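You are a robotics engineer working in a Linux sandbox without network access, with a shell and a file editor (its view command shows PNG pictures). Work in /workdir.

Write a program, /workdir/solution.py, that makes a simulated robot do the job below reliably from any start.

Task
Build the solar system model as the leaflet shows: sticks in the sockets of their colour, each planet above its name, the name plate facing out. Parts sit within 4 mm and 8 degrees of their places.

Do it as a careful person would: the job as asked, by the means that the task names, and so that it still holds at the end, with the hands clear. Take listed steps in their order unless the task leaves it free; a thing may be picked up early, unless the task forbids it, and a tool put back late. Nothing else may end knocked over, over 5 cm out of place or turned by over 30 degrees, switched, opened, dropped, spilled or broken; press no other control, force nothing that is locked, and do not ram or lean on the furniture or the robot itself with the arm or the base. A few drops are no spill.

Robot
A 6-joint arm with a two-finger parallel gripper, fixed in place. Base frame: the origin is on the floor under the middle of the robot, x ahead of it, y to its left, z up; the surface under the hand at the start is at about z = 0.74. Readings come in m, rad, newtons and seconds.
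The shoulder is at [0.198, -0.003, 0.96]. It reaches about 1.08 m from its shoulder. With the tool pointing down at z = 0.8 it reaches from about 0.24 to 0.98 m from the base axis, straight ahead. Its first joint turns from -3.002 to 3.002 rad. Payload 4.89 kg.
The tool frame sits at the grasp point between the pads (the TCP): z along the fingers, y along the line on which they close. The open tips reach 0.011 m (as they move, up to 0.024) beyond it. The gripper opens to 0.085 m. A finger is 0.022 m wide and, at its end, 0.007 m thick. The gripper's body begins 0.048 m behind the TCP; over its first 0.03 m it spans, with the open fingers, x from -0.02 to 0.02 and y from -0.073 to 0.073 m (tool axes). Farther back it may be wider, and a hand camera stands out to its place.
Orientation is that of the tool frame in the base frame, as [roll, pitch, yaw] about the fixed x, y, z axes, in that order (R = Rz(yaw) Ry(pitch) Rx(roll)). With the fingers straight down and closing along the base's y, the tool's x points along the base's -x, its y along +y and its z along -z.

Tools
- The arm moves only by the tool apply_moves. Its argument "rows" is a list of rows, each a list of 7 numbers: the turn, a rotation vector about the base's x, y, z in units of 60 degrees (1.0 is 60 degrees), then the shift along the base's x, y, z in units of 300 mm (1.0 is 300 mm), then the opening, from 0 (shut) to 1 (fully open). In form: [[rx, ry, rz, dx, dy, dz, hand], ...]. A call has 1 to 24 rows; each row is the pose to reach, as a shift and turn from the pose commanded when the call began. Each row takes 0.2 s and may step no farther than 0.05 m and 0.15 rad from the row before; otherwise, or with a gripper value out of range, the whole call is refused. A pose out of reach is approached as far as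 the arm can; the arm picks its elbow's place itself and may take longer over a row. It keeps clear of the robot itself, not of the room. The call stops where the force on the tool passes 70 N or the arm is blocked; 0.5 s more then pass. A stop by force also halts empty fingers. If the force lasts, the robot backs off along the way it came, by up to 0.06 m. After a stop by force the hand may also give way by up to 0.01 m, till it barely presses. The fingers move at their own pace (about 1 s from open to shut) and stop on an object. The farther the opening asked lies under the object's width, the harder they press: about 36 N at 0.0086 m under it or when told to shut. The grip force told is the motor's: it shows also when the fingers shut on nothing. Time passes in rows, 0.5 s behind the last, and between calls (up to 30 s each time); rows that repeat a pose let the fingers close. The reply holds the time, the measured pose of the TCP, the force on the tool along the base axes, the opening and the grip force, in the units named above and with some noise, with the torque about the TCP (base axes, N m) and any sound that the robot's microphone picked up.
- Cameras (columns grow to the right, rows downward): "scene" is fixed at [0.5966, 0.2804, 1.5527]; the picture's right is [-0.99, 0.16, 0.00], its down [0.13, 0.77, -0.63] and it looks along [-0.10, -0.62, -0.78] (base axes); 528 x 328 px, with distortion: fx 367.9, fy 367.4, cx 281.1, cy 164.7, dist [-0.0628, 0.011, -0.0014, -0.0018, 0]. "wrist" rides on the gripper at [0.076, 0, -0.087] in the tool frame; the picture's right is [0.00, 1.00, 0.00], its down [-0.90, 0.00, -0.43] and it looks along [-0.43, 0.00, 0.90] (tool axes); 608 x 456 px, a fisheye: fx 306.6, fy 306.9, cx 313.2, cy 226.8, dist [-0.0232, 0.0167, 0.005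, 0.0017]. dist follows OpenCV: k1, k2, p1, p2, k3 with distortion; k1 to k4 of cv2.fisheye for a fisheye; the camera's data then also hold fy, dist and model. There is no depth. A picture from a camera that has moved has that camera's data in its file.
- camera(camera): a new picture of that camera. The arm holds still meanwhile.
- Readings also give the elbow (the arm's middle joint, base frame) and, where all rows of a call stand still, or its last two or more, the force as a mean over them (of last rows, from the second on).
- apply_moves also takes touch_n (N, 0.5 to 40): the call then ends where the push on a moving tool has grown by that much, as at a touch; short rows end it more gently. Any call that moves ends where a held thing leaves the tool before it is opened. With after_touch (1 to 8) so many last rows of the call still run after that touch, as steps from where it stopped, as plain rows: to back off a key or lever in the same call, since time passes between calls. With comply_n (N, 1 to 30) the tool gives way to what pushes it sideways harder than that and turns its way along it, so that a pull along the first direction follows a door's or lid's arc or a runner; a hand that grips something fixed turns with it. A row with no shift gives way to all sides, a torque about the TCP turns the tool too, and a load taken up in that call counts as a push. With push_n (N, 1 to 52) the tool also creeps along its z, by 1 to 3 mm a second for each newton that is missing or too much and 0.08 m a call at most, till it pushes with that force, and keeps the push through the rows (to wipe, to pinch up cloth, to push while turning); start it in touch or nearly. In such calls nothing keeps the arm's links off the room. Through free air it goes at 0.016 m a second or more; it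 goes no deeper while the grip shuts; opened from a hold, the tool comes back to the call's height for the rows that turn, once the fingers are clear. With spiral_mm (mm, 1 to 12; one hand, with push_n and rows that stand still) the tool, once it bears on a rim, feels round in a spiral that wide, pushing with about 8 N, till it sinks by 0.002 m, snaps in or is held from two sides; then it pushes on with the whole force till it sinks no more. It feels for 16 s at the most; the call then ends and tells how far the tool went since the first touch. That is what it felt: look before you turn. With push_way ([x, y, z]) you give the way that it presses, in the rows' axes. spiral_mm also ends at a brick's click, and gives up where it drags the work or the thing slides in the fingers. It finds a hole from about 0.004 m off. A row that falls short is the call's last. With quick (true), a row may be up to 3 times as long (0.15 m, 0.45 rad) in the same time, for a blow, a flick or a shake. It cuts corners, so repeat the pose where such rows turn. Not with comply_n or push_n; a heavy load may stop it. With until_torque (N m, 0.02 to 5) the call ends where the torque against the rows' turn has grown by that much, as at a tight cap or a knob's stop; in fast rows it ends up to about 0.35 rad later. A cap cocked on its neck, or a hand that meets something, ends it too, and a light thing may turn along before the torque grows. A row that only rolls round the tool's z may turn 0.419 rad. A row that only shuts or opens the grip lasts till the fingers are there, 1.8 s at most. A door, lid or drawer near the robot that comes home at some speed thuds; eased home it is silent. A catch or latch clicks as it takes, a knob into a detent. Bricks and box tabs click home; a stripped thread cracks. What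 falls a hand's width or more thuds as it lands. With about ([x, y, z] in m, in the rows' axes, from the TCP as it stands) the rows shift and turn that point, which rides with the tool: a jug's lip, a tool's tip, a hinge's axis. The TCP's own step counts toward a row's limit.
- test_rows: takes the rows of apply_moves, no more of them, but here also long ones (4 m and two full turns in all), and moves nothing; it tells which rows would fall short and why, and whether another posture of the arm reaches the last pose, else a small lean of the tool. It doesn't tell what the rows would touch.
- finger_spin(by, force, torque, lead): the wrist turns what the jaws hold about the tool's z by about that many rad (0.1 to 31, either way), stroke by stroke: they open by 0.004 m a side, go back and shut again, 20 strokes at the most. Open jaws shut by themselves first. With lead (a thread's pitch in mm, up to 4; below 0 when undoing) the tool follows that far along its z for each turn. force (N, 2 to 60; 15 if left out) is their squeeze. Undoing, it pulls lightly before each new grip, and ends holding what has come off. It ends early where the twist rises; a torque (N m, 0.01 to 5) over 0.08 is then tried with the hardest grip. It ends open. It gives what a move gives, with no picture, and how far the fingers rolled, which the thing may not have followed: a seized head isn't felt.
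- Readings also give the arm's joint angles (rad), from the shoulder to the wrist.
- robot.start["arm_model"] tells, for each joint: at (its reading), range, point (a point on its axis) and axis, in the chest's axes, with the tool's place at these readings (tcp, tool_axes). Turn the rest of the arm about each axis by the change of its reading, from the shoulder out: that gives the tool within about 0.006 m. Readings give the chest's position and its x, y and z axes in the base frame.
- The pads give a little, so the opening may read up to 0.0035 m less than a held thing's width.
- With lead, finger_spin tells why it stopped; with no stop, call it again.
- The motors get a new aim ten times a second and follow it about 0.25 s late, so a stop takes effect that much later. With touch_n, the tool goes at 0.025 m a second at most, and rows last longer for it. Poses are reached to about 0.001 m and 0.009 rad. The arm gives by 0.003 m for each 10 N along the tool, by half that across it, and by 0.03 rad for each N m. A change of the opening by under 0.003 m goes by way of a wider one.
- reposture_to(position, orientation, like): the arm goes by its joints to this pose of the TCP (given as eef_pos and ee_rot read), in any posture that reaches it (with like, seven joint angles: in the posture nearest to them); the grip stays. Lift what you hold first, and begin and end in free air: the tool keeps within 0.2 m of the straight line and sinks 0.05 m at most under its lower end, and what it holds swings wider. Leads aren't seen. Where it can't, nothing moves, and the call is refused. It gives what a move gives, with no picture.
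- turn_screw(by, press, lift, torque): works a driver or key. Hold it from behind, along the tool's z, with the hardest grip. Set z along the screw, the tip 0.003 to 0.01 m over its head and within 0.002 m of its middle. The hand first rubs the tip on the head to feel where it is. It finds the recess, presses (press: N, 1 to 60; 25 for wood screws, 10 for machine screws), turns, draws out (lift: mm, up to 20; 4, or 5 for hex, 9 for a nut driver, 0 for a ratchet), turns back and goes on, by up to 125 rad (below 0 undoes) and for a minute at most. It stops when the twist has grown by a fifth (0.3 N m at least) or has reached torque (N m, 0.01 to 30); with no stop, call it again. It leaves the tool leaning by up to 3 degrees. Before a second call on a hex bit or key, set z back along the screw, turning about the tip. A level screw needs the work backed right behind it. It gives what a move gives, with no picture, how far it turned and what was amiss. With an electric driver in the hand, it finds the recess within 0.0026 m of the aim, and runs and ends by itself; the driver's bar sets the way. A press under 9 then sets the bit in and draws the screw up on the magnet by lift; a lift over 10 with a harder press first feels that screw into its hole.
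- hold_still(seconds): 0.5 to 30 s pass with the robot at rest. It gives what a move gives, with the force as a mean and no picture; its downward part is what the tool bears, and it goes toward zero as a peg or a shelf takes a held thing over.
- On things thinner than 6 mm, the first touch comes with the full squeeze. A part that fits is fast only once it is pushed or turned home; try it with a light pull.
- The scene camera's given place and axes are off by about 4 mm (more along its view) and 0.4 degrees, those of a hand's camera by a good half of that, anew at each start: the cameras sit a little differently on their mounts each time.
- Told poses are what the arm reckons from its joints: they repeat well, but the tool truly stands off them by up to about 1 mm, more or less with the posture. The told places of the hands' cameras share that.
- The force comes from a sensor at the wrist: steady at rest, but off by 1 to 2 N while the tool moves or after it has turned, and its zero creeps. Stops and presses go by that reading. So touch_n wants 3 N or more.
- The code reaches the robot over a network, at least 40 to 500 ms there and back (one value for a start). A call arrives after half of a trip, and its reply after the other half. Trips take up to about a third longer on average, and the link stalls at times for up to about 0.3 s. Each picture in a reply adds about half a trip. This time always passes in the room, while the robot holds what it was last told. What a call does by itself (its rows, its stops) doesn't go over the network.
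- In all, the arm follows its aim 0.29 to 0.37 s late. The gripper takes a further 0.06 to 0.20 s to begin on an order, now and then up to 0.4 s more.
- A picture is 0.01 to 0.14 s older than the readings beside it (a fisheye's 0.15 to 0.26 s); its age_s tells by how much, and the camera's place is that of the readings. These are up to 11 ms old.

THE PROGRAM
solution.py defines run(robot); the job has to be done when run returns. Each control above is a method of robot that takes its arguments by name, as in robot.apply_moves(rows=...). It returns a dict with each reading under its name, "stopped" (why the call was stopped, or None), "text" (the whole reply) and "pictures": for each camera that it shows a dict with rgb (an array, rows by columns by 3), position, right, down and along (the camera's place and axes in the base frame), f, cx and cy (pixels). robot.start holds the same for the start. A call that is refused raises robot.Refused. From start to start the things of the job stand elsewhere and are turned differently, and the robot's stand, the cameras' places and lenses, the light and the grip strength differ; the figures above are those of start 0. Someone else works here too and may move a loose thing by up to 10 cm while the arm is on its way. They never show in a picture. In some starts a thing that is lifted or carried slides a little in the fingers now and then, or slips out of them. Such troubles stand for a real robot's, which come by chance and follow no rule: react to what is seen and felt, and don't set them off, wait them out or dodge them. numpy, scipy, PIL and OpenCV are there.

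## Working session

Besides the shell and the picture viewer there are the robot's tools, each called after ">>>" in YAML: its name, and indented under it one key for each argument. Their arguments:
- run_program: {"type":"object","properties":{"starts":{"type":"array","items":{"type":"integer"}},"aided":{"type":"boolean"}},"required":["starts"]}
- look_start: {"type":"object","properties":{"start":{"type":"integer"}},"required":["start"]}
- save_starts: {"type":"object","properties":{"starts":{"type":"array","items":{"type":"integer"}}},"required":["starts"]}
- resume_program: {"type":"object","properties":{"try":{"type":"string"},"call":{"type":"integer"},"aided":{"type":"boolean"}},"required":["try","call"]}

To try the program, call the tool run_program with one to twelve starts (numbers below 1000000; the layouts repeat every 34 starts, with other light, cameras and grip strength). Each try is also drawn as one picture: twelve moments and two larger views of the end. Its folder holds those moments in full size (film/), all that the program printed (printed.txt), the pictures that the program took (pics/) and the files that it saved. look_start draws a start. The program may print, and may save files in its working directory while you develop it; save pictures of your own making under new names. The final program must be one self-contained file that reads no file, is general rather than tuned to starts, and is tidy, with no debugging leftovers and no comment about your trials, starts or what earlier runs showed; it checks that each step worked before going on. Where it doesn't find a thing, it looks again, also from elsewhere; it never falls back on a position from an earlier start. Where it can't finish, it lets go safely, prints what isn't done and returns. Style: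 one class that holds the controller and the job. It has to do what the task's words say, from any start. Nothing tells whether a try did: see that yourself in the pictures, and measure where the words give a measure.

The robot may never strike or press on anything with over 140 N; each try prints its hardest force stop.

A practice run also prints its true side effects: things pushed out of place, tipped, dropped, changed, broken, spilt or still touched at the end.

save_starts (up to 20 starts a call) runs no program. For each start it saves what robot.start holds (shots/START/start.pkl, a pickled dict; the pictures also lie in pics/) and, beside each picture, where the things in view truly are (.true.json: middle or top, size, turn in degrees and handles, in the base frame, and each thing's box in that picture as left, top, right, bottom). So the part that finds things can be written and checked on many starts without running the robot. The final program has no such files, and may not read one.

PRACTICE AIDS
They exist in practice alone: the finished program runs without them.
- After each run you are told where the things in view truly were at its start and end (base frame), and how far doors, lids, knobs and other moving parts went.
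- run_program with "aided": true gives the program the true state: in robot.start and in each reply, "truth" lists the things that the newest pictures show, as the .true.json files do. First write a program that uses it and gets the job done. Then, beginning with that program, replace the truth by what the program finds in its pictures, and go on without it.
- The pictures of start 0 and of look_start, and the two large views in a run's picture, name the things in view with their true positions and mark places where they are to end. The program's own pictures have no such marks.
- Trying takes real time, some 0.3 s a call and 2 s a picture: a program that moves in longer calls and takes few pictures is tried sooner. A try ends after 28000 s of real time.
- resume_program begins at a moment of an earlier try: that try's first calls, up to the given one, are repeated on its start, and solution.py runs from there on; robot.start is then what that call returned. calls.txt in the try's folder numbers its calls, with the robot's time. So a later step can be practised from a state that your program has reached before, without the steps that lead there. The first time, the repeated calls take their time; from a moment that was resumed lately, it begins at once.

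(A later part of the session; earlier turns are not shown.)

```bash
cd /workdir; cat src/90_job.py; cat src/65_study.py
```

```text
    # ------------------------------------------------------------------ the job

    def move_thing(self, name, pose):
        """Notes a thing's new pose, and that the parts which it carries went with it."""
        old, self.things[name] = self.things[name], pose
        for part in self.parts:
            if part.holder == name:
                part.centre = self.place_in(pose, (part.centre - [old[0], old[1], old[3]]) @ self.spin(old[2]))
                part.axes = self.spin(pose[2] - old[2]) @ part.axes

    def follow_thing(self, name, views):
        """Looks for a thing near where it was, and notes its new pose if it has moved."""
        old = self.things[name]
        if self.find_thing(name, views, old, 0.15, old[2] + np.radians(np.arange(-40, 41, 4))):
            new, self.things[name] = self.things[name], old
            if self.apart(new, old) > 0.002:
                self.move_thing(name, new)

    def look_again(self):
        """Goes over the table again and notes what has been moved. Gives the pictures."""
        views = self.overview()
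        for name in ("base", "rack", "tray"):
            self.follow_thing(name, views)
        for part in self.parts:
            if part.kind == "ball" and not part.holder and not self.is_held(part):
                if part.centre is None or not self.is_seen(self.fit_part(part, views, (0.002, 0.002, 0.001))):
                    self.find_part(part, views, self.things["tray"] if part.centre is None else part.centre)
        return views

    def look_around(self, spot):
        """Pictures of a spot from three sides, from just above everything."""
        return [self.look() for heading in self.bearing(spot) + np.radians([-120, 0, 120])
                if self.travel(np.append(spot[:2], 0.97), self.downward(heading))]

    def find_again(self, part):
        """Looks for a part that is not where it was thought to be, near there first."""
        last = self.things["base"] if part.centre is None else part.centre
        views = self.look_around(last) + self.look_again()
        if part.holder and self.is_seen(self.fit_part(part, views, (0.002, 0.002, 0.0005), (0.03,) * 3)):
            return True
        part.holder = None
        if self.find_part(part, views, last, 0.2, 0.4) or self.find_part(part, views, last):
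            return True
        part.centre, part.not_at = None, []
        return False

    def is_in_place(self, part, views):
        """Whether a part is seen to sit in its place, in these views or else with new ones from other sides.

        A part that is seen there, even askew, is noted as it sits."""
        heading, shown, part.holder = self.heading, [], None
        seated = self.altered(part, centre=self.seat(part)[0], axes=self.spin(self.things["base"][2]), holder="base")
        for side in (None, 90, -90, 180):
            if side is not None:
                views = [self.look_at(seated, heading + np.radians([side, side - 30, side + 30]), 0.2, 0.65)]
            if any(views) and self.is_seen(fitted := self.fit_seated(seated, shown + views)):
                self.note("check", part.name, fitted.centre - seated.centre, fitted.axes[:, 2], fitted.share, fitted.contrast)
                part.centre, part.axes, part.holder, shown = fitted.centre, fitted.axes, "base", shown + views
                if np.linalg.norm(part.centre - seated.centre) < 0.0035 and part.axes[2, 2] > np.cos(0.1):
                    return True
        return False

    def install(self, part):
        """Brings one part to its place, turning it upright on the table first where it needs that."""
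        known, failures = part.centre is not None, 0
        for _ in range(24):
            if part.done or failures > 8 or not self.is_ready(part) or self.reading["clock"] > TIME_LIMIT:
                break
            if not known and not self.find_again(part):
                failures += 2
            elif not (part.holder and part.kind != "plate" or self.study(part)):
                known, failures = False, failures + 1
            elif not (self.clear_way(part) and self.pick(part)):
                known, failures = not part.holder and failures % 2 < 1, failures + 1
            elif self.held.direct and self.is_ready(part) and self.insert(part):
                part.done = self.is_in_place(part, [self.look()])
                known, failures = part.holder, failures + 1
            elif self.still_holding():
                failures += 1 if self.held.direct else 0.5
                part.doubted = self.held.direct and not part.doubted
                known = self.put_aside()
            else:
                over_place = np.linalg.norm((part.centre - self.seat(part)[0])[:2]) < 0.008
                part.done = over_place and self.is_in_place(part, [])
                known = part.holder

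    def clear_way(self, part):
        """Pushes a lying stick into the open, or stands other parts aside. Tells whether the part is still seen."""
        for _ in range(3):
            if any(self.usable_grips(part, self.grips(part))) or not self.nudge(part):
                break
            if not self.study(part):
                return False
        blockers = self.blockers(part)
        for other in blockers:
            self.note("clear away", other.name)
            if not (other.holder or self.study(other)):
                other.centre = None
                continue
            if not self.pick(other):
                return False
            other.done = False
            if not self.put_aside():
                self.find_again(other)
        return not blockers or part.holder or self.study(part)

    def put_aside(self):
        """Frees the hand by standing the held part on the table. Tells whether it was put down rather than lost."""
        for use_cups in (True, False, False):
            if self.still_holding() and self.set_down(use_cups):
                return True
            if not self.still_holding():
                return False
            self.rise()
        raise RuntimeError(f"there is no way to put down the {self.held.part.name}")

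    def rise(self):
        self.slide(np.append(self.position[:2], max(self.position[2], OVERVIEW_Z)), step=0.03)

    def inspect(self):
        """Looks the model over from four sides and notes which parts sit in their places."""
        centre, views = self.place_in(self.things["base"], [0, 0, 0.95]), []
        for heading in self.bearing(centre) + np.radians([-135, -45, 45, 135]):
            axes = self.downward(heading, 0.15)
            if self.travel(centre - 0.1 * self.spin(heading)[:, 0], axes):
                views.append(self.look())
        self.follow_thing("base", views or [self.view_from_above(centre)])
        for part in reversed(self.parts):
            hidden = part.kind == "stick" and any(other.done and self.support(other) is part for other in self.parts)
            if self.is_ready(part) and not hidden:
                part.done = self.is_in_place(part, views)

    def is_ready(self, part):
        """Whether what the part is to rest on is in place."""
        return self.support(part) is None or self.support(part).done

    def next_part(self, given_up):
        """The first part of the leaflet that is still missing and has its place ready."""
        missing = (part for part in self.parts if not part.done and part.name not in given_up)
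        return next(filter(self.is_ready, missing), None)

    def assemble(self):
        views = self.survey() or self.survey()
        if views is None:
            raise RuntimeError("the kit was not found on the table")
        self.parts = self.list_parts()
        for part in self.parts:
            if part.centre is None:
                self.find_part(part, views, self.things["tray"])
        for _ in range(3):
            given_up = set()
            while part := self.next_part(given_up):
                self.install(part)
                if self.is_ready(part) and not part.done:
                    given_up.add(part.name)
            self.inspect()
            if all(part.done for part in self.parts):
                return

    def build(self):
        """Does the job, leaves the hand empty and high, and tells what is not done."""
        for step in (self.assemble, self.put_aside, self.rise):
            try:
                step()
            except (RuntimeError, self.robot.Refused) as trouble:
                print(f"Stopped: {trouble}")
        missing = [part.name for part in self.parts if not part.done] if self.parts else ["the whole model"]
        print("Not done: " + ", ".join(missing) if missing else "The model is complete.")

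    def note(self, *what):
        pass

    @staticmethod
    def score(fitted):
        return fitted.share + fitted.contrast

    def is_seen(self, fitted):
        return fitted.share > 0.35 and fitted.contrast > 0.05 and self.score(fitted) > 0.7

    def is_glimpsed(self, fitted):
        """Whether a fit at least hints at the part, as it may in the hand's shadow."""
        return self.is_seen(fitted) or fitted.share > 0.25 and fitted.contrast > 0.12

    def look_at(self, part, headings, pitch, slant):
        """A close picture of a part, which lies at this slant from the fingers' direction; None if there is no room."""
        others, options = self.obstacles(part.name), []
        boxes = self.hand_boxes(FULL_GAP)
        for rank, distance in enumerate((0.165, 0.19, 0.22, 0.26, 0.31)):
            for heading in headings:
                for cost, tilt in ((0, pitch), (1.5, pitch - 0.25), (2, pitch + 0.2)):
                    axes = self.downward(heading, tilt)
                    eye = part.centre - distance * axes @ [-np.sin(slant), 0, np.cos(slant)]
                    spot = eye - axes @ CAMERA
                    if self.headroom(spot, axes, boxes) > 0.018 and self.in_sight(eye, part.centre[None], others)[0]:
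                        options.append(Bag(position=spot, axes=axes, gap=FULL_GAP, boxes=boxes, cost=cost + 0.4 * rank))
        return self.go_over(self.ranked(options, self.obstacles(), 0.012, 0.02), 0) and self.look()

    def fit_resting(self, part, views):
        """Fits a ball at the height where it would rest, unless the views clearly show it at another."""
        resting = self.altered(part, centre=self.resting_centre(part, part.centre, (part.radius + part.half) / 2))
        fitted = self.fit_part(resting, views, (0.005, 0.005, 0.001))
        if fitted.share > 0.75 or len(views) == 1:
            return fitted
        free = self.fit_part(part, views, (0.005, 0.005, 0.005))
        return free if free.share > fitted.share + 0.15 else fitted

    def refit(self, part, views):
        """Brings a ball's pose up to date from the views. Gives the fit, and whether the ball's top is known."""
        fitted = self.fit_resting(part, views)
        for _ in range(3 if part.name == "Saturn" else 1):
            axis, sure = self.ball_axis(fitted, views)
            fitted.axes = self.settled(part, axis)
            fitted = self.fit_resting(fitted, views)
        self.note("  refit", part.name, len(views), fitted.centre, fitted.axes[:, 2], sure, fitted.share, fitted.contrast)
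        if self.is_glimpsed(fitted):
            part.centre, part.axes = fitted.centre, fitted.axes
        return fitted, sure

    def settled(self, part, axis):
        """The axes of a ball that is left with its top this way: it drops on its flat foot if that is nearly down."""
        return self.swing(UP, UP if axis[2] > part.half / part.radius else axis)

    def carve(self, part, views):
        """A copy of the part, posed along the space that all the views show in its colour."""
        step, size = 0.0025, max(part.half, part.radius)
        heights = TABLE_Z + np.arange(0.001, 0.03 + 2 * size, step)
        points = np.array([self.plane(part.centre, int(size / step) + 10, step, z) for z in heights])
        total, weights = 0.4 * np.log(0.1), 0.4
        for view in views:
            pixels = self.project(view, points.reshape(len(points), -1, 3))
            weight = self.sample(self.unexplained(view, part).free, pixels)
            like = self.sample(self.likeness(view, part.colour), pixels)
            total, weights = total + weight * np.log(0.05 + like), weights + weight
        solid = np.exp(total / weights).reshape(points.shape[:3]) * (points[..., 2] > self.ground(points))
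        inside = solid >= 0.5 * solid.max()
        lumps = ndimage.label(ndimage.binary_dilation(inside, iterations=3))[0][inside]
        spots = points[inside][lumps == np.bincount(lumps).argmax()]
        thin, _, long = np.linalg.eigh((spots - spots.mean(0)).T @ (spots - spots.mean(0)))[1].T
        axes = dict(stick=(thin, np.cross(long, thin), long), ring=(long, np.cross(thin, long), thin))
        axes = np.column_stack(axes.get(part.kind, (long, thin, np.cross(long, thin))))
        return self.altered(part, centre=np.percentile(spots @ axes, [3, 97], axis=0).mean(0) @ axes.T, axes=axes)

    def footed(self, part):
        """A steep stick, slid along itself until its foot is on the ground; any other part as it is."""
        axis = part.axes[:, 2] * np.sign(part.axes[2, 2])
        if part.kind != "stick" or axis[2] < 0.8:
            return part
        foot = part.centre - part.half * axis
        return self.altered(part, centre=part.centre - axis * (foot[2] - self.ground(foot) - 0.001) / axis[2])

    def study_ball(self, part, views):
        """Adds pictures from the sides until it is plain where the ball's hole is. Tells whether the ball is seen."""
        fitted = self.refit(part, views)[0]
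        if not self.is_glimpsed(fitted) and self.find_part(part, views, part.centre, 0.12):
            fitted = self.refit(part, views)[0]
        if self.is_glimpsed(fitted):
            toward = part.axes[:, 2] * (-1 if part.name in BANDED and part.axes[2, 2] > 0 else 1)
            for view in self.side_views(part, toward):
                views.append(view)
                fitted, sure = self.refit(part, views)
                if sure and self.is_seen(fitted) and fitted.share > 0.6 or not self.is_glimpsed(fitted):
                    break
        return self.is_seen(fitted)

    def study_shape(self, part, views):
        """Adds pictures from all sides and fits a stick, the ring or the plate to them. Tells whether it is seen."""
        views += self.side_views(part, part.axes[:, 1] + 0.5 * part.axes[:, 0])
        from_above = self.fit_part(part, views[:1], (0.005, 0.005, 0.001), (0.01, 0.01, 0.1), 0.008)
        guesses = [part, from_above, self.carve(part, views)]
        fits = [self.fit_part(self.footed(guess), views, (0.004,) * 3, (0.1,) * 3, reach)
                for guess, reach in zip(guesses, (0.003, 0.003, 0.007))]
        self.note("  shape", part.name, len(views), *[f"{f.centre} {f.axes[:, 2]} {f.share:.2f} {f.contrast:.2f} |" for f in fits])
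        fitted = max(fits, key=self.score)
        fitted = self.fit_part(fitted, views, (0.002,) * 3, (0.05,) * 3, 0.002)
        if self.is_seen(fitted):
            part.centre = fitted.centre
            part.axes = self.plate_axes(fitted, views) if part.kind == "plate" else fitted.axes
        return self.is_seen(fitted)

    def side_views(self, part, toward):
        """Pictures of a part from four sides, where there is room; the first looks this way unless that is steep."""
        first = np.arctan2(toward[1], toward[0]) if np.hypot(*toward[:2]) > 0.5 else self.heading
        for side in (0, 90, 180, 270):
            if view := self.look_at(part, first + np.radians([side, side - 20, side + 20]), 0.35, 0.65):
                yield view

    def study(self, part):
        """Looks at a part from above and from the sides to tell exactly how it lies. Tells whether it is there."""
        expected, ball = part.centre, part.kind == "ball"
        close = self.look_at(part, np.radians(np.arange(0, 360, 30)), 0, 0.3 if ball else 0.5)
        views = [close or self.view_from_above(expected)]
        if (self.study_ball if ball else self.study_shape)(part, views):
            part.views = views
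            return True
        part.not_at = part.not_at[-4:] + [expected, part.centre]
        return False
```

```bash
cd /workdir; sed -n 228,254p src/70_hand.py; cat src/30_motion.py
```

```text
        seen = self.is_seen(here) or self.is_glimpsed(here) and joint.share > 0.6
        return joint if agreed or seen and here.share > alone.share - 0.2 else None

    def reach_down(self, position, axes, to_ground):
        """Lowers the open hand to a grip; for a thin part, until it feels the ground. Tells whether it got there."""
        self.slide(np.append(position[:2], self.position[2]), axes)
        if self.slide(position + 0.004 * to_ground * UP, axes, step=0.005, touch_n=6) and to_ground:
            if not self.slide(position - 0.003 * UP, axes, step=0.0007, touch_n=3):
                self.note("  ground", self.position - position, self.reading["wrist_force"])
                self.slide(self.position + 0.0004 * UP, axes)
        self.note("  at grip", self.position - position, self.reading["wrist_force"])
        return self.position[2] < position[2] + 0.002

    def pick(self, part):
        """Takes hold of a part and lifts it clear. Tells whether it is in the hand."""
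        rise = 0.034 + (part.radius if part.kind == "ball" else 0.018)
        grip = self.go_over(self.usable_grips(part, self.grips(part)), rise)
        if grip is None:
            return False
        self.note("grip", part.name, grip.position, self.lean_and_heading(grip.position, grip.axes), "room", grip.room, "gap", grip.gap, "direct", grip.held.direct, grip.held.upward)
        fitted = self.measure_below(part)
        if fitted is None:
            return False
        change = fitted.axes @ part.axes.T
        spot = grip.position + grip.axes @ grip.held.spot
        position = grip.position + fitted.centre + change @ (spot - part.centre) - spot
        axes = self.spin(self.turn_vector(change)[2]) @ grip.axes
    # ------------------------------------------------------------------ the arm

    @property
    def position(self):
        return np.array(self.reading["eef_pos"], float)

    @property
    def axes(self):
        return Rotation.from_euler("xyz", self.reading["ee_rot"]).as_matrix()

    @property
    def heading(self):
        return self.lean_and_heading(self.position, self.axes)[1]

    @staticmethod
    def arm_lengths(start):
        model = start["arm_model"]
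        points, tcp = np.array(model["point"]), np.array(model["tcp"])
        across, tool = np.array(model["axis"][1]), np.array(model["axis"][6])

        def span(a, b):
            return np.linalg.norm(np.cross(a - b, across))

        hand = (tcp - points[5]) @ tool
        return Bag(hub=points[0] + start["chest position"], upper=span(points[3], points[1]),
                   fore=span(points[4], points[3]), wrist=span(tcp - hand * tool, points[4]), hand=hand,
                   offset=(tcp - hand * tool - points[0]) @ across, limits=np.array(model["range"])[[0, 1, 3, 4, 5, 6]])

    def posture(self, position, axes):
        """The elbow-up joint angles for a pose and spheres along the wrist and forearm; None if out of reach."""
        arm, tool = self.arm, axes[:, 2]
        wrist = position - arm.hand * tool - arm.hub
        radius = np.hypot(*wrist[:2])
        if radius < arm.offset + 0.01:
            return None
        swivel = np.arctan2(wrist[1], wrist[0]) - np.arcsin(arm.offset / radius)
        out, across, _ = self.spin(swivel).T
        link = self.unit(np.cross(tool, across))
        knuckle = wrist - arm.wrist * link
        reach, rise = knuckle @ out, knuckle[2]
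        bend = (reach ** 2 + rise ** 2 - arm.upper ** 2 - arm.fore ** 2) / (2 * arm.upper * arm.fore)
        if abs(bend) >= 1:
            return None
        elbow = np.arccos(bend)
        shoulder = np.arctan2(reach, rise) - np.arctan2(arm.fore * np.sin(elbow), arm.upper + arm.fore * bend)
        joints = np.array([swivel, shoulder, elbow, shoulder + elbow + np.arctan2(link[2], link @ out),
                           np.arccos(tool @ across), np.arctan2(np.cross(axes[:, 0], link) @ tool, -link @ axes[:, 0])])
        if (joints < arm.limits[:, 0] + 0.08).any() or (joints > arm.limits[:, 1] - 0.08).any():
            return None
        forearm_end = knuckle - arm.offset * across
        elbow_spot = arm.upper * (np.sin(shoulder) * out + np.cos(shoulder) * UP)
        spots = [wrist, wrist - 0.03 * tool, knuckle, knuckle - 0.03 * link, knuckle - arm.offset / 2 * across,
                 forearm_end - 0.02 * across, *np.linspace(forearm_end, elbow_spot, 7)]
        return Bag(joints=joints, heading=swivel - joints[5], links=arm.hub + spots)

    @staticmethod
    def link_clearance(posture, spheres):
        tall = spheres[spheres[:, 2] > posture.links[:, 2].min() - 0.15]
        distance = np.linalg.norm(posture.links[:, None] - tall[:, :3], axis=2) - tall[:, 3]
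        return min(distance.min(initial=1.0), posture.links[:, 2].min() - DISC_Z) - 0.055

    def lean_and_heading(self, position, axes):
        """An orientation as a lean from straight down and a heading that counts the wrist's winding."""
        lean = self.swing(-UP, axes[:, 2])
        forward = -lean.T @ axes[:, 0]
        heading = np.arctan2(forward[1], forward[0])
        posture = self.posture(position, axes)
        joints = self.reading["joint angles"]
        wound = posture.heading if posture else joints[0] - joints[6]
        return self.turn_vector(lean), wound + self.wrap(heading - wound)

    def crossing(self, start, goal, step):
        """Poses from one pose to another, straight where that keeps away from the robot's stand."""
        (lean0, heading0), (lean1, heading1) = self.lean_and_heading(*start), self.lean_and_heading(*goal)
        angle = np.linalg.norm(lean1 - lean0) + abs(heading1 - heading0)
        count = int(max(np.linalg.norm(goal[0] - start[0]) / step, angle / 0.135)) + 1
        hub = self.arm.hub[:2]
        least = min(0.36, np.linalg.norm(start[0][:2] - hub), np.linalg.norm(goal[0][:2] - hub))
        poses = []
        for t in np.arange(1, count + 1) / count:
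            position = start[0] + t * (goal[0] - start[0])
            position[:2] = hub + (position[:2] - hub) * max(1, least / np.linalg.norm(position[:2] - hub))
            axes = self.turn(lean0 + t * (lean1 - lean0)) @ self.downward(heading0 + t * (heading1 - heading0))
            poses.append((position, axes))
        return poses

    def between(self, start, goal, step, angle=0.14):
        """Poses straight from one pose to another, so far apart at most."""
        shift, change = goal[0] - start[0], self.turn_vector(goal[1] @ start[1].T)
        count = int(max(np.linalg.norm(shift) / step, np.linalg.norm(change) / angle)) + 1
        return [(start[0] + t * shift, self.turn(t * change) @ start[1]) for t in np.arange(1, count + 1) / count]

    def is_clear(self, pose, boxes, spheres, margin):
        """Whether the hand and the arm keep well away from everything at a pose."""
        if self.clearance(*pose, boxes, spheres) < margin or self.headroom(*pose, boxes) < margin + 0.015:
            return False
        posture = self.posture(*pose)
        return posture is None or self.link_clearance(posture, spheres) > 0.01

    def route(self, start, goal, boxes, step, margin, climb):
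        """The poses up, across and down that keep clear; None if the arm cannot follow.

        The way across stays as low as it can, rising and falling by climb at most with each step."""
        ends, spheres = [start[0][2], goal[0][2]], self.obstacles()
        raised = [(np.append(position[:2], max(ends)), axes) for position, axes in (start, goal)]
        poses = [start] + self.crossing(*raised, step)
        numbers, needs = np.arange(len(poses)), np.full(len(poses), min(ends))
        needs[[0, -1]] = ends
        while needs.max() < 1.25:
            heights = (needs - climb * np.maximum(np.abs(numbers[:, None] - numbers) - 1, 0)).max(1)
            poses = [(np.append(position[:2], height), axes) for (position, axes), height in zip(poses, heights)]
            tight = [k for k in numbers[1:] if not self.is_clear(poses[k], boxes, spheres, margin)]
            if not tight:
                rise = self.between(start, poses[0], step) if heights[0] > ends[0] + 0.002 else []
                sink = self.between(poses[-1], goal, step) if heights[-1] > ends[1] else []
                return (rise, poses[1:], sink) if all(self.posture(*pose) for pose in rise + poses[1:]) else None
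            needs[tight] = heights[tight] + 0.015
        return None

    def rows(self, poses, origin):
        """The poses as rows for the robot; a turn goes on growing past half a circle."""
        rows, last = [], np.zeros(3)
        for position, axes in poses:
            turn = self.turn_vector(axes @ origin[1].T)
            last = min(turn, turn - 2 * np.pi * self.unit(turn), key=lambda way: np.linalg.norm(way - last))
            rows.append([*last / np.radians(60), *(position - origin[0]) / 0.3, self.opening / FULL_GAP])
        return np.array(rows).tolist()

    def reachable(self, poses):
        """Asks the robot whether it can follow these poses from where it stands."""
        picked = [poses[k] for k in np.linspace(0, len(poses) - 1, min(24, len(poses))).round().astype(int)]
        try:
            return "fall short" not in self.robot.test_rows(rows=self.rows(picked, (self.position, self.axes)))["text"]
        except self.robot.Refused:
            return False

    def follow(self, poses, rest=0, **options):
        """Moves through the poses, then rests for so many rows. Tells whether it got through."""
        origin = (self.position, self.axes)
        poses = [pose for ends in zip([origin, *poses], poses) for pose in self.between(*ends, 0.046)]
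        poses += poses[-1:] * rest
        for first in range(0, len(poses), 24):
            batch = poses[first:first + 24]
            self.reading = self.robot.apply_moves(rows=self.rows(batch, origin), **options)
            if self.reading["stopped"] or "out of reach" in self.reading["text"]:
                return False
            origin = batch[-1]
        return True

    def slide(self, position, axes=None, step=0.02, rest=0, **options):
        """A short straight move."""
        goal = (position, self.axes if axes is None else axes)
        return self.follow(self.between((self.position, self.axes), goal, step, 0.1), rest, **options)

    def set_opening(self, gap):
        self.opening = float(np.clip(gap, 0, FULL_GAP))
        self.follow([(self.position, self.axes)])

    def carried_boxes(self, held):
        """The hand with what it holds."""
        if held is None:
            return self.hand_boxes(self.opening)
        spheres = self.part_spheres(self.altered(held.part, centre=held.centre, axes=held.axes))
        spheres = spheres[np.linspace(0, len(spheres) - 1, min(len(spheres), 16)).round().astype(int)]
        return np.vstack([self.hand_boxes(held.width), spheres[:, [0, 1, 2, 0, 1, 2, 3]]])

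    def plan(self, goal, gap):
        """The legs of a way to a pose. An empty hand goes across level where it can; a part is carried slowly and low.

        From far out, the way may first lead straight in toward the robot."""
        start, boxes, legs = (self.position, self.axes), self.carried_boxes(self.held), None
        if self.held is None:
            boxes = np.vstack([boxes, self.hand_boxes(gap)[:8]])
            legs = self.route(start, goal, boxes, 0.04, 0.02, 0)
        legs = legs or self.route(start, goal, boxes, 0.025, 0.025, 0.03)
        outward = (start[0] - self.arm.hub) * [1, 1, 0]
        if legs is None and np.linalg.norm(outward) > 0.7:
            nearer = start[0] - outward + 0.6 * self.unit(outward)
            inward = self.route(start, (nearer, start[1]), boxes, 0.025, 0.02, 0.03)
            onward = inward and self.route(inward[1][-1], goal, boxes, 0.025, 0.025, 0.03)
            legs = onward and (inward[0], inward[1] + onward[0] + onward[1], onward[2])
        return legs

    def travel(self, position, axes, gap=FULL_GAP, onward=0.0):
        """Goes to a pose over all that is in the way, if the arm can also go on down from there by so much.

        An empty hand opens to the gap on the way."""
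        legs = self.posture(position, axes) and self.plan((position, axes), gap)
        if legs is None or not self.reachable([*legs[0], *legs[1], *legs[2], (position - onward * UP, axes)]):
            return False
        rise, across, sink = legs
        if self.held is None and gap != self.opening:
            if rise and not self.follow(rise):
                return False
            rise, across, self.opening = [], across + across[-1:] * (5 - len(across)), gap
        return self.follow(rise + across + sink, rest=2)

    def room(self, option, spheres):
        """How much room the hand and arm have at an option's pose and on the way straight up from it."""
        position, axes = option.position, option.axes
        posture = self.posture(position, axes)
        if posture is None or self.inside("table", position + axes @ CAMERA) < -0.18:
            return -1.0
        room = self.link_clearance(posture, spheres)
        for rise in (0, 0.015, 0.035, 0.06, 0.09, 0.12):
            if room > 0:
                room = min(room, self.clearance(position + rise * UP, axes, option.boxes, spheres))
        return room

    def ranked(self, options, spheres, least=0.001, ample=0.012, room=None):
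        """The options (Bags of position, axes, gap, boxes and cost) that have room, the best first."""
        heading = self.heading
        queue = [(option.cost, number, False, option) for number, option in enumerate(options)]
        heapq.heapify(queue)
        while queue:
            cost, number, rated, option = heapq.heappop(queue)
            if rated:
                yield option
                continue
            option.room = (room or self.room)(option, spheres)
            if option.room > least:
                cost += 3 * max(0.0, 1 - option.room / ample) ** 2
                cost += 0.08 * abs(self.lean_and_heading(option.position, option.axes)[1] - heading)
                heapq.heappush(queue, (cost, number, True, option))

    def go_over(self, options, rise):
        """Goes to so high over the first of the options that the arm can reach, and gives that option."""
        holding = self.held is not None
        for _, option in zip(range(20), options):
            if self.travel(option.position + rise * UP, option.axes, option.gap, rise):
                return option
            if holding and not self.still_holding():
                break
        return None
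```

```bash
cd /workdir; cat src/60_parts.py src/62_axis.py
```

```text
    # ------------------------------------------------------------------ finding and measuring the parts

    def list_parts(self):
        """The parts in the order of the leaflet. Those that the kit keeps in a holder are expected there."""
        cups = {colour: [(x, y) for c, x, y in CUPS if c == colour] for colour in STICKS}
        rack, tray = self.things["rack"], self.things["tray"]

        def part(kind, name, colour, seat, radius, half, holder=None, centre=None, axes=np.eye(3)):
            return Bag(kind=kind, name=name, colour=colour, seat=seat, radius=radius, half=half, holder=holder,
                       centre=centre, axes=axes, views=[], not_at=[], doubted=False, done=False)

        def stick(seat):
            colour = SOCKETS[seat][2]
            radius, length = STICKS[colour]
            centre = self.place_in(rack, [*cups[colour].pop(), BOARD_Z + length / 2])
            return part("stick", f"{colour} stick of {seat}", colour, seat, radius, length / 2, "rack", centre)

        def ball(seat):
            colour, radius, _ = BALLS[seat]
            return part("ball", seat, colour, seat, radius, np.sqrt(radius ** 2 - FLAT_RADIUS ** 2))

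        planets = ("Mars", "Mercury", "Earth", "Venus", "Saturn", "Jupiter", "Neptune", "Uranus")
        ring = part("ring", "ring", "cream", "Saturn", RING_OUTER, RING_THICKNESS / 2, "tray",
                    self.place_in(tray, [0, PEDESTAL_Y, 0.7585]))
        plate = part("plate", "name plate", "white", None, PLATE[0] / 2, PLATE[2] / 2, "rack",
                     self.place_in(rack, [0, HOLDER_Y, BOARD_Z + PLATE[2] / 2]), self.spin(rack[2]))
        return [*map(stick, planets), *map(ball, planets), ring, stick("Sun"), ball("Sun"), plate]

    def part_outline(self, part, centre, axes, eye):
        axis = axes[:, 2]
        if part.kind == "stick":
            half = (part.half - STICK_BEVEL) * axis
            outline = self.rod_outline(centre - half, centre + half, 0.95 * part.radius, eye, 20)
            if self.is_held(part) and (eye - part.centre) @ part.axes[:, 2] > part.half + 0.01:
                outline = np.vstack([outline, self.arc(centre + half, -axis, 0.95 * part.radius, 8, eye - centre, 1.1)])
            return outline
        if part.kind == "plate":
            outline = self.box_outline(centre, axes, PLATE, np.where((eye - part.centre) @ part.axes > 0, 1, -1))
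            if part.holder:
                outline[:, 6] = outline[:, 2] > centre[2] - 0.002
            return outline
        facing = axis if (eye - part.centre) @ part.axes[:, 2] > 0 else -axis
        if part.kind == "ring":
            far = centre - eye
            return np.vstack([self.arc(centre + part.half * facing, facing, RING_OUTER, 24, far, 1.5),
                              self.arc(centre - part.half * facing, facing, RING_OUTER, 24, -far, 1.5),
                              self.arc(centre + part.half * facing, -facing, RING_INNER, 16, -far, 1.5)])
        outline = self.ball_outline(centre, part.radius, eye)
        if part.name != "Saturn":
            return outline
        middle = centre - COLLAR_DROP * axis
        collar = self.arc(middle, facing, COLLAR_RADIUS, 48)
        rays = self.unit(outline[:, :3] - eye)
        crossings = eye + rays * ((middle - eye) @ axis / (rays @ axis + 1e-9))[:, None]
        outline[:, 6] = np.linalg.norm(crossings - middle, axis=1) > COLLAR_RADIUS
        collar[:, 6] = self.in_sight(eye, 2 * collar[:, :3] - eye, np.array([[*centre, part.radius]]))
        return np.vstack([outline, collar])

    def best_shift(self, part, views, shift, frame, spheres):
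        """The shift along the frame's axes, of about this size at most, that lays most of a part's outline on edges."""
        counts = np.round(1500 * np.array(shift))
        grid = np.array(list(product(*(np.arange(-count, count + 1) / 1000 for count in counts))))
        scores = -0.5 * ((grid / shift) ** 2).sum(1)
        for view in views:
            outline = self.part_outline(part, part.centre, part.axes, self.camera_pose(view)[0])
            scores += self.edge_counts(view, outline, part.colour, grid @ frame.T, spheres)
        return grid[scores.argmax()]

    def fit_part(self, part, views, shift, turn=RIGID, reach=0.004, frame=np.eye(3), pivot=None):
        """A copy of the part, fitted to the views. It may shift along and turn about the frame's axes by so much."""
        pivot, turn = part.centre if pivot is None else pivot, RIGID if part.kind == "ball" else turn

        def pose(x):
            change = self.turn(frame @ x[3:])
            return pivot + change @ (part.centre - pivot) + frame @ x[:3], change @ part.axes

        spheres, start = self.obstacles(part.name), np.zeros(6)
        if self.held is not None and not self.is_held(part):
            spheres = np.vstack([spheres, self.part_spheres(self.in_hand())])
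        apart = np.linalg.norm(spheres[:, :3] - part.centre, axis=1)
        spheres = spheres[(apart < 0.2) & (spheres[:, 2] > part.centre[2] - max(part.half, part.radius))]
        if part.kind == "ball" or self.is_held(part):
            start[:3], reach = self.best_shift(part, views, shift, frame, spheres), 0.0015
        fit = self.fit(views, lambda x, eye: [(self.part_outline(part, *pose(x), eye), part.colour)],
                       np.zeros(6), [*shift, *turn], reach, spheres, start=start)
        centre, axes = pose(fit.values)
        return self.altered(part, centre=centre, axes=axes, share=fit.share, contrast=fit.contrast, visible=fit.visible)

    def part_patterns(self, part):
        """The ways in which a part may lie, lean or stand: (marks, height of its centre, axes, yaws to try)."""
        radius, colour = part.radius, part.colour

        def circle(size, count=12, height=0.0):
            return self.arc(height * UP, UP, size, count)[:, :3]

        def rim(width, height):
            return self.polygon(self.corners(width, height, 0), 7)[:, [0, 2, 1]]

        if part.kind == "ball":
            inner, outer = circle(0.7 * radius, 12, radius), circle(radius + 0.007, 20, radius)
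            marks = [(colour, 0.3, circle(0.35 * radius, 12, radius)), (colour, 0.7, inner), (colour, -1, outer),
                     ("foreign", 0.2, inner), ("foreign", -0.3, outer)]
            return [(marks, radius - 0.0005, np.eye(3), [0])]
        if part.kind == "ring":
            inner, outer = circle(0.025, 20), np.vstack([circle(0.035, 20), circle(0.013)])
        elif part.kind == "plate":
            inner, outer = rim(0.06, 0.024), rim(0.08, 0.044)
        else:
            inner = np.linspace(-0.9, 0.9, 9)[:, None] * part.half * UP
            outer = np.vstack([inner + [side * (radius + 0.006), 0, 0] for side in (1, -1)] + [inner[::8] * 1.3] * 2)
        patterns = []
        for tilt in np.radians([0, 25, 47, 68, 90]):
            axes = self.turn([tilt, 0, 0])
            height = self.height_of(part, axes)
            marks = [(colour, weight, spots @ axes.T + height * UP) for weight, spots in ((1, inner), (-1, outer))]
            patterns.append((marks, height, axes, np.radians(np.arange(0, 360, 8))))
        return patterns

    def height_of(self, part, axes):
        """How high a part's centre is over its lowest point."""
        spheres = self.part_spheres(self.altered(part, centre=np.zeros(3), axes=axes))
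        return (spheres[:, 3] - spheres[:, 2]).max()

    def unexplained(self, view, part):
        """The view without the other parts, the sockets, the leaflet and the bin."""
        spheres = self.obstacles(part.name, "rack", "tray")
        spheres = spheres[np.abs(spheres[:, 2] + spheres[:, 3] - DISC_Z) > 1e-3 + abs(self.things["base"][3])]
        eye, frame = self.camera_pose(view)
        spheres = spheres[self.unit(spheres[:, :3] - eye) @ frame[:, 2] > 0.3]
        sizes = 1.1 * view.lens["f"] * spheres[:, 3] / np.linalg.norm(spheres[:, :3] - eye, axis=1) + 1
        free = view.free.copy()
        for (u, v), size in zip(self.project(view, spheres[:, :3]), sizes):
            cv2.circle(free, (round(u), round(v)), round(size), 0, -1)
        return self.altered(view, free=free)

    def peg_at(self, spot):
        """The top of the tray's peg at this spot, or None."""
        pegs = self.place_in(self.things["tray"], [(x, y, PEG_Z) for x, y in PEGS])
        return next((peg for peg in pegs if np.linalg.norm(peg[:2] - spot[:2]) < 0.009), None)

    def on_cups(self, ball):
        """The centres that a ball would have on each of the rack's cups."""
        spots = [(x, y, CUP_Z + np.sqrt(ball.radius ** 2 - (STICKS[colour][0] + 0.0007) ** 2)) for colour, x, y in CUPS]
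        return self.place_in(self.things["rack"], spots)

    def resting_centre(self, part, spot, height):
        """Where the centre of a part at this spot lies: at this height over the ground, or on a peg or a cup."""
        lying = np.append(spot[:2], self.ground(spot[:3]) + height)
        if part.kind != "ball":
            return lying
        if (peg := self.peg_at(spot)) is not None:
            return peg + (part.half - BALLS[part.name][2]) * UP
        return next((centre for centre in self.on_cups(part) if np.linalg.norm(centre[:2] - spot[:2]) < 0.009), lying)

    def find_part(self, part, views, centre, span=None, least=0.08):
        """Searches the views for a part around a place, or all over the table, and notes the likeliest pose."""
        def allowed(places):
            free = self.inside("table", places) > 0.015
            for name in self.things.keys() & {"leaflet", "bin"}:
                free &= self.inside(name, places) < -0.004
            for spot in part.not_at:
                free &= np.linalg.norm(places[..., :2] - spot[:2], axis=-1) > 0.015
            return free

        masked, best = [self.unexplained(view, part) for view in views], None
        area = (centre, span) if span else (self.things["table"], 0.62)
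        shift = (0.005, 0.005, 0.001 if part.kind == "ball" else 0.003)
        for marks, height, axes, yaws in self.part_patterns(part):
            for pose, score in self.search(masked, marks, *area, yaws, 0.004, 4, allowed):
                if score > 0.12:
                    spot = self.resting_centre(part, pose, height)
                    guess = self.altered(part, centre=spot, axes=self.spin(pose[2]) @ axes)
                    near = sorted(views, key=lambda view: np.linalg.norm(self.camera_pose(view)[0] - spot))[:3]
                    found = self.fit_part(guess, near, shift, (0.1,) * 3, 0.006)
                    found.merit = found.share * (score + max(found.contrast, 0)) * min(found.visible / 80, 1) ** 0.6
                    found.merit /= 1 + 2 * max(np.linalg.norm(found.centre[:2] - centre[:2]) - 0.2, 0)
                    self.note("   candidate", part.name, found.centre, score, found.share, found.contrast, found.merit)
                    if best is None or found.merit > best.merit:
                        best = found
        if best is None or best.merit < least:
            return False
        part.centre, part.axes = best.centre, best.axes
        return True


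    # ------------------------------------------------------------------ which way round a part lies

    @staticmethod
    def directions(count):
        """Directions spread evenly over the sphere, from the top down."""
        z, angle = 1 - (2 * np.arange(count) + 1) / count, np.pi * (3 - 5 ** 0.5) * np.arange(count)
        return np.column_stack([np.sqrt(1 - z * z) * np.cos(angle), np.sqrt(1 - z * z) * np.sin(angle), z])

    def surface(self, view, part, spots, normals):
        """The light and colour at spots on a part, and how squarely the view shows each (0 if it is hidden)."""
        eye, pixels = self.camera_pose(view)[0], self.project(view, spots)
        facing = np.maximum((self.unit(eye - spots) * normals).sum(-1), 0) * (self.sample(view.free, pixels) > 0.9)
        spheres, ray = self.obstacles(part.name), self.unit(part.centre - eye)
        aside = np.linalg.norm(np.cross(spheres[:, :3] - eye, ray), axis=1)
        spheres = spheres[aside < spheres[:, 3] + 1.2 * part.radius]
        facing[facing > 0] *= self.in_sight(eye, spots[facing > 0], spheres + [0, 0, 0, 0.001])
        return self.sample(view.light, pixels), self.sample(view.chroma, pixels) - self.tint, facing

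    def pole_marks(self, part, views, poles):
        """For directions from a ball's centre: the signs of a hole and of a white cap (sure over 1), and of sight."""
        first = self.unit(np.cross(poles, [0.31, 0.9, 0.3]))
        angles = np.arange(8)[:, None] * np.pi / 4
        around = np.cos(angles) * first[:, None] + np.sin(angles) * np.cross(poles, first)[:, None]
        bore, poles = STICKS[SOCKETS[part.name][2]][0], poles[:, None]
        wide = min((bore + 0.004) / part.radius, 0.75)
        normals = wide * around + np.sqrt(1 - wide ** 2) * poles
        inner = part.centre + part.half * poles + bore * around * np.tile([[0.3], [0.75]], (4, 1))
        outer = part.centre + part.radius * normals
        hole, cap, shown = 0.0, 0.0, 0.0
        for view in views:
            light, chroma, facing = self.surface(view, part, inner, poles)
            light_around, chroma_around, facing_around = self.surface(view, part, outer, normals)
            visible = facing_around > 0.2
            weight = np.maximum(facing.min(1) - 0.25, 0) * (visible.sum(1) > 3)
            darker = light_around - light.mean(1, keepdims=True)
            change = np.linalg.norm(chroma_around - chroma.mean(1, keepdims=True), axis=2)
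            bare = np.exp(-((chroma.mean(1) - COLOURS["hole"]) ** 2).sum(1, keepdims=True) / 0.35 ** 2)
            for_hole = darker * (1 + bare) / 2 + bare * np.minimum(change, 1)
            for_hole = np.sort(np.where(visible, for_hole, 9), axis=1)[:, 1]
            for_cap = np.exp(-(np.linalg.norm(chroma[:, ::2] - COLOURS["white"], axis=2).mean(1) / 0.25) ** 2)
            for_cap *= np.sort(np.where(visible, change * (darker < 0), 9), axis=1)[:, 1] > 0.3
            hole, cap, shown = hole + weight * for_hole, cap + weight * for_cap, shown + weight
        return hole / (shown + 0.1) / (0.65 if part.name in DULL else 0.35), cap / (shown + 0.1) / 0.55, shown

    def band_axis(self, part, views):
        """The upper pole of a ball's painted bands, and the share of the pattern on it that they explain."""
        normals, patterns = [], []
        for view in views:
            spots = self.directions(5000)
            light, chroma, facing = self.surface(view, part, part.centre + part.radius * spots, spots)
            spots, values = spots[facing > 0.4], np.column_stack([light, 1.5 * chroma])[facing > 0.4]
            if len(spots) > 200:
                powers = [power for power in product(range(5), repeat=3) if sum(power) < 5]
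                smooth = (spots[:, None] ** powers).prod(2)
                values = values - smooth @ np.linalg.lstsq(smooth, values, rcond=1e-4)[0]
                normals.append(spots)
                patterns.append(np.clip(values / values.std(), -2.5, 2.5))
        if not normals:
            return UP, 0.0
        normals, patterns = np.vstack(normals), np.vstack(patterns)

        def explained(axis):
            zones = (np.arccos(np.clip(normals @ axis, -1, 1)) / 0.06).astype(int)
            return sum((np.bincount(zones, values) ** 2 / (np.bincount(zones) + 20)).sum() for values in patterns.T)

        axis = max(self.directions(1600)[:800], key=explained)
        nudges = np.vstack([size * self.directions(60) for size in (0.012, 0.036, 0.06)])
        axis = max(self.unit(axis + nudges), key=explained)
        return axis * np.sign(axis[2]), explained(axis) / (patterns ** 2).sum()

    def ball_axis(self, part, views):
        """The direction from a ball's hole to its top, and whether the views leave no doubt of it."""
        if self.peg_at(part.centre) is not None:
            return UP, True
        poles = self.directions(3000)[:2300]
        hole, cap, shown = self.pole_marks(part, views, poles)
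        pole, share = self.band_axis(part, views) if part.name in BANDED else (UP, 0.0)
        self.note("    marks", hole.max(), -poles[hole.argmax()], cap.max(), poles[cap.argmax()], share, pole)
        if share > 0.2:
            ends = [(end, poles @ end > np.cos(0.17)) for end in (pole, -pole) if end[2] > -0.45]
            for end, near in ends:
                if hole[near].max() > 1:
                    return -end, True
            for end, near in ends:
                if shown[near].min() > 0.35 and hole[near].max() < 0.7:
                    return end, True
            return pole, False
        if part.name == "Earth" and cap.max() > 1:
            return poles[cap.argmax()], True
        if hole.max() > 1:
            return -poles[hole.argmax()], True
        if len(views) == 1:
            return part.axes[:, 2], False
        over_flat = part.centre[2] - self.ground(part.centre) - part.half
        if over_flat < max(0.55 * (part.radius - part.half), 0.0012) and not part.doubted:
            return UP, False
        hidden = shown + 0.05 * poles @ part.axes[:, 2] + 9 * (np.abs(poles[:, 2] + 0.4) > 0.03)
        return -poles[hidden.argmin()], False

    def plate_axes(self, part, views):
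        """The plate's axes with its text upright on the face toward -y; if no text shows, it is on a hidden face."""
        strip = np.array(list(product(np.linspace(-0.025, 0.025, 40), [-PLATE[1] / 2], (0.0045, 0.006, 0.0075))))
        ways = [part.axes * signs for signs in ((1, 1, 1), (-1, -1, 1), (-1, 1, -1), (1, -1, -1))]
        ways.sort(key=lambda axes: axes[2, 2] < -0.5)
        inks = np.full(4, 0.1)
        for number, axes in enumerate(ways):
            seen = [self.surface(view, part, part.centre + strip @ axes.T, -axes[:, 1]) for view in views]
            spreads = [light[facing > 0.3].std() for light, _, facing in seen if (facing > 0.3).mean() > 0.6]
            inks[number] = max(spreads, default=0.1)
        self.note("    ink", inks)
        return ways[inks.argmax()]
```

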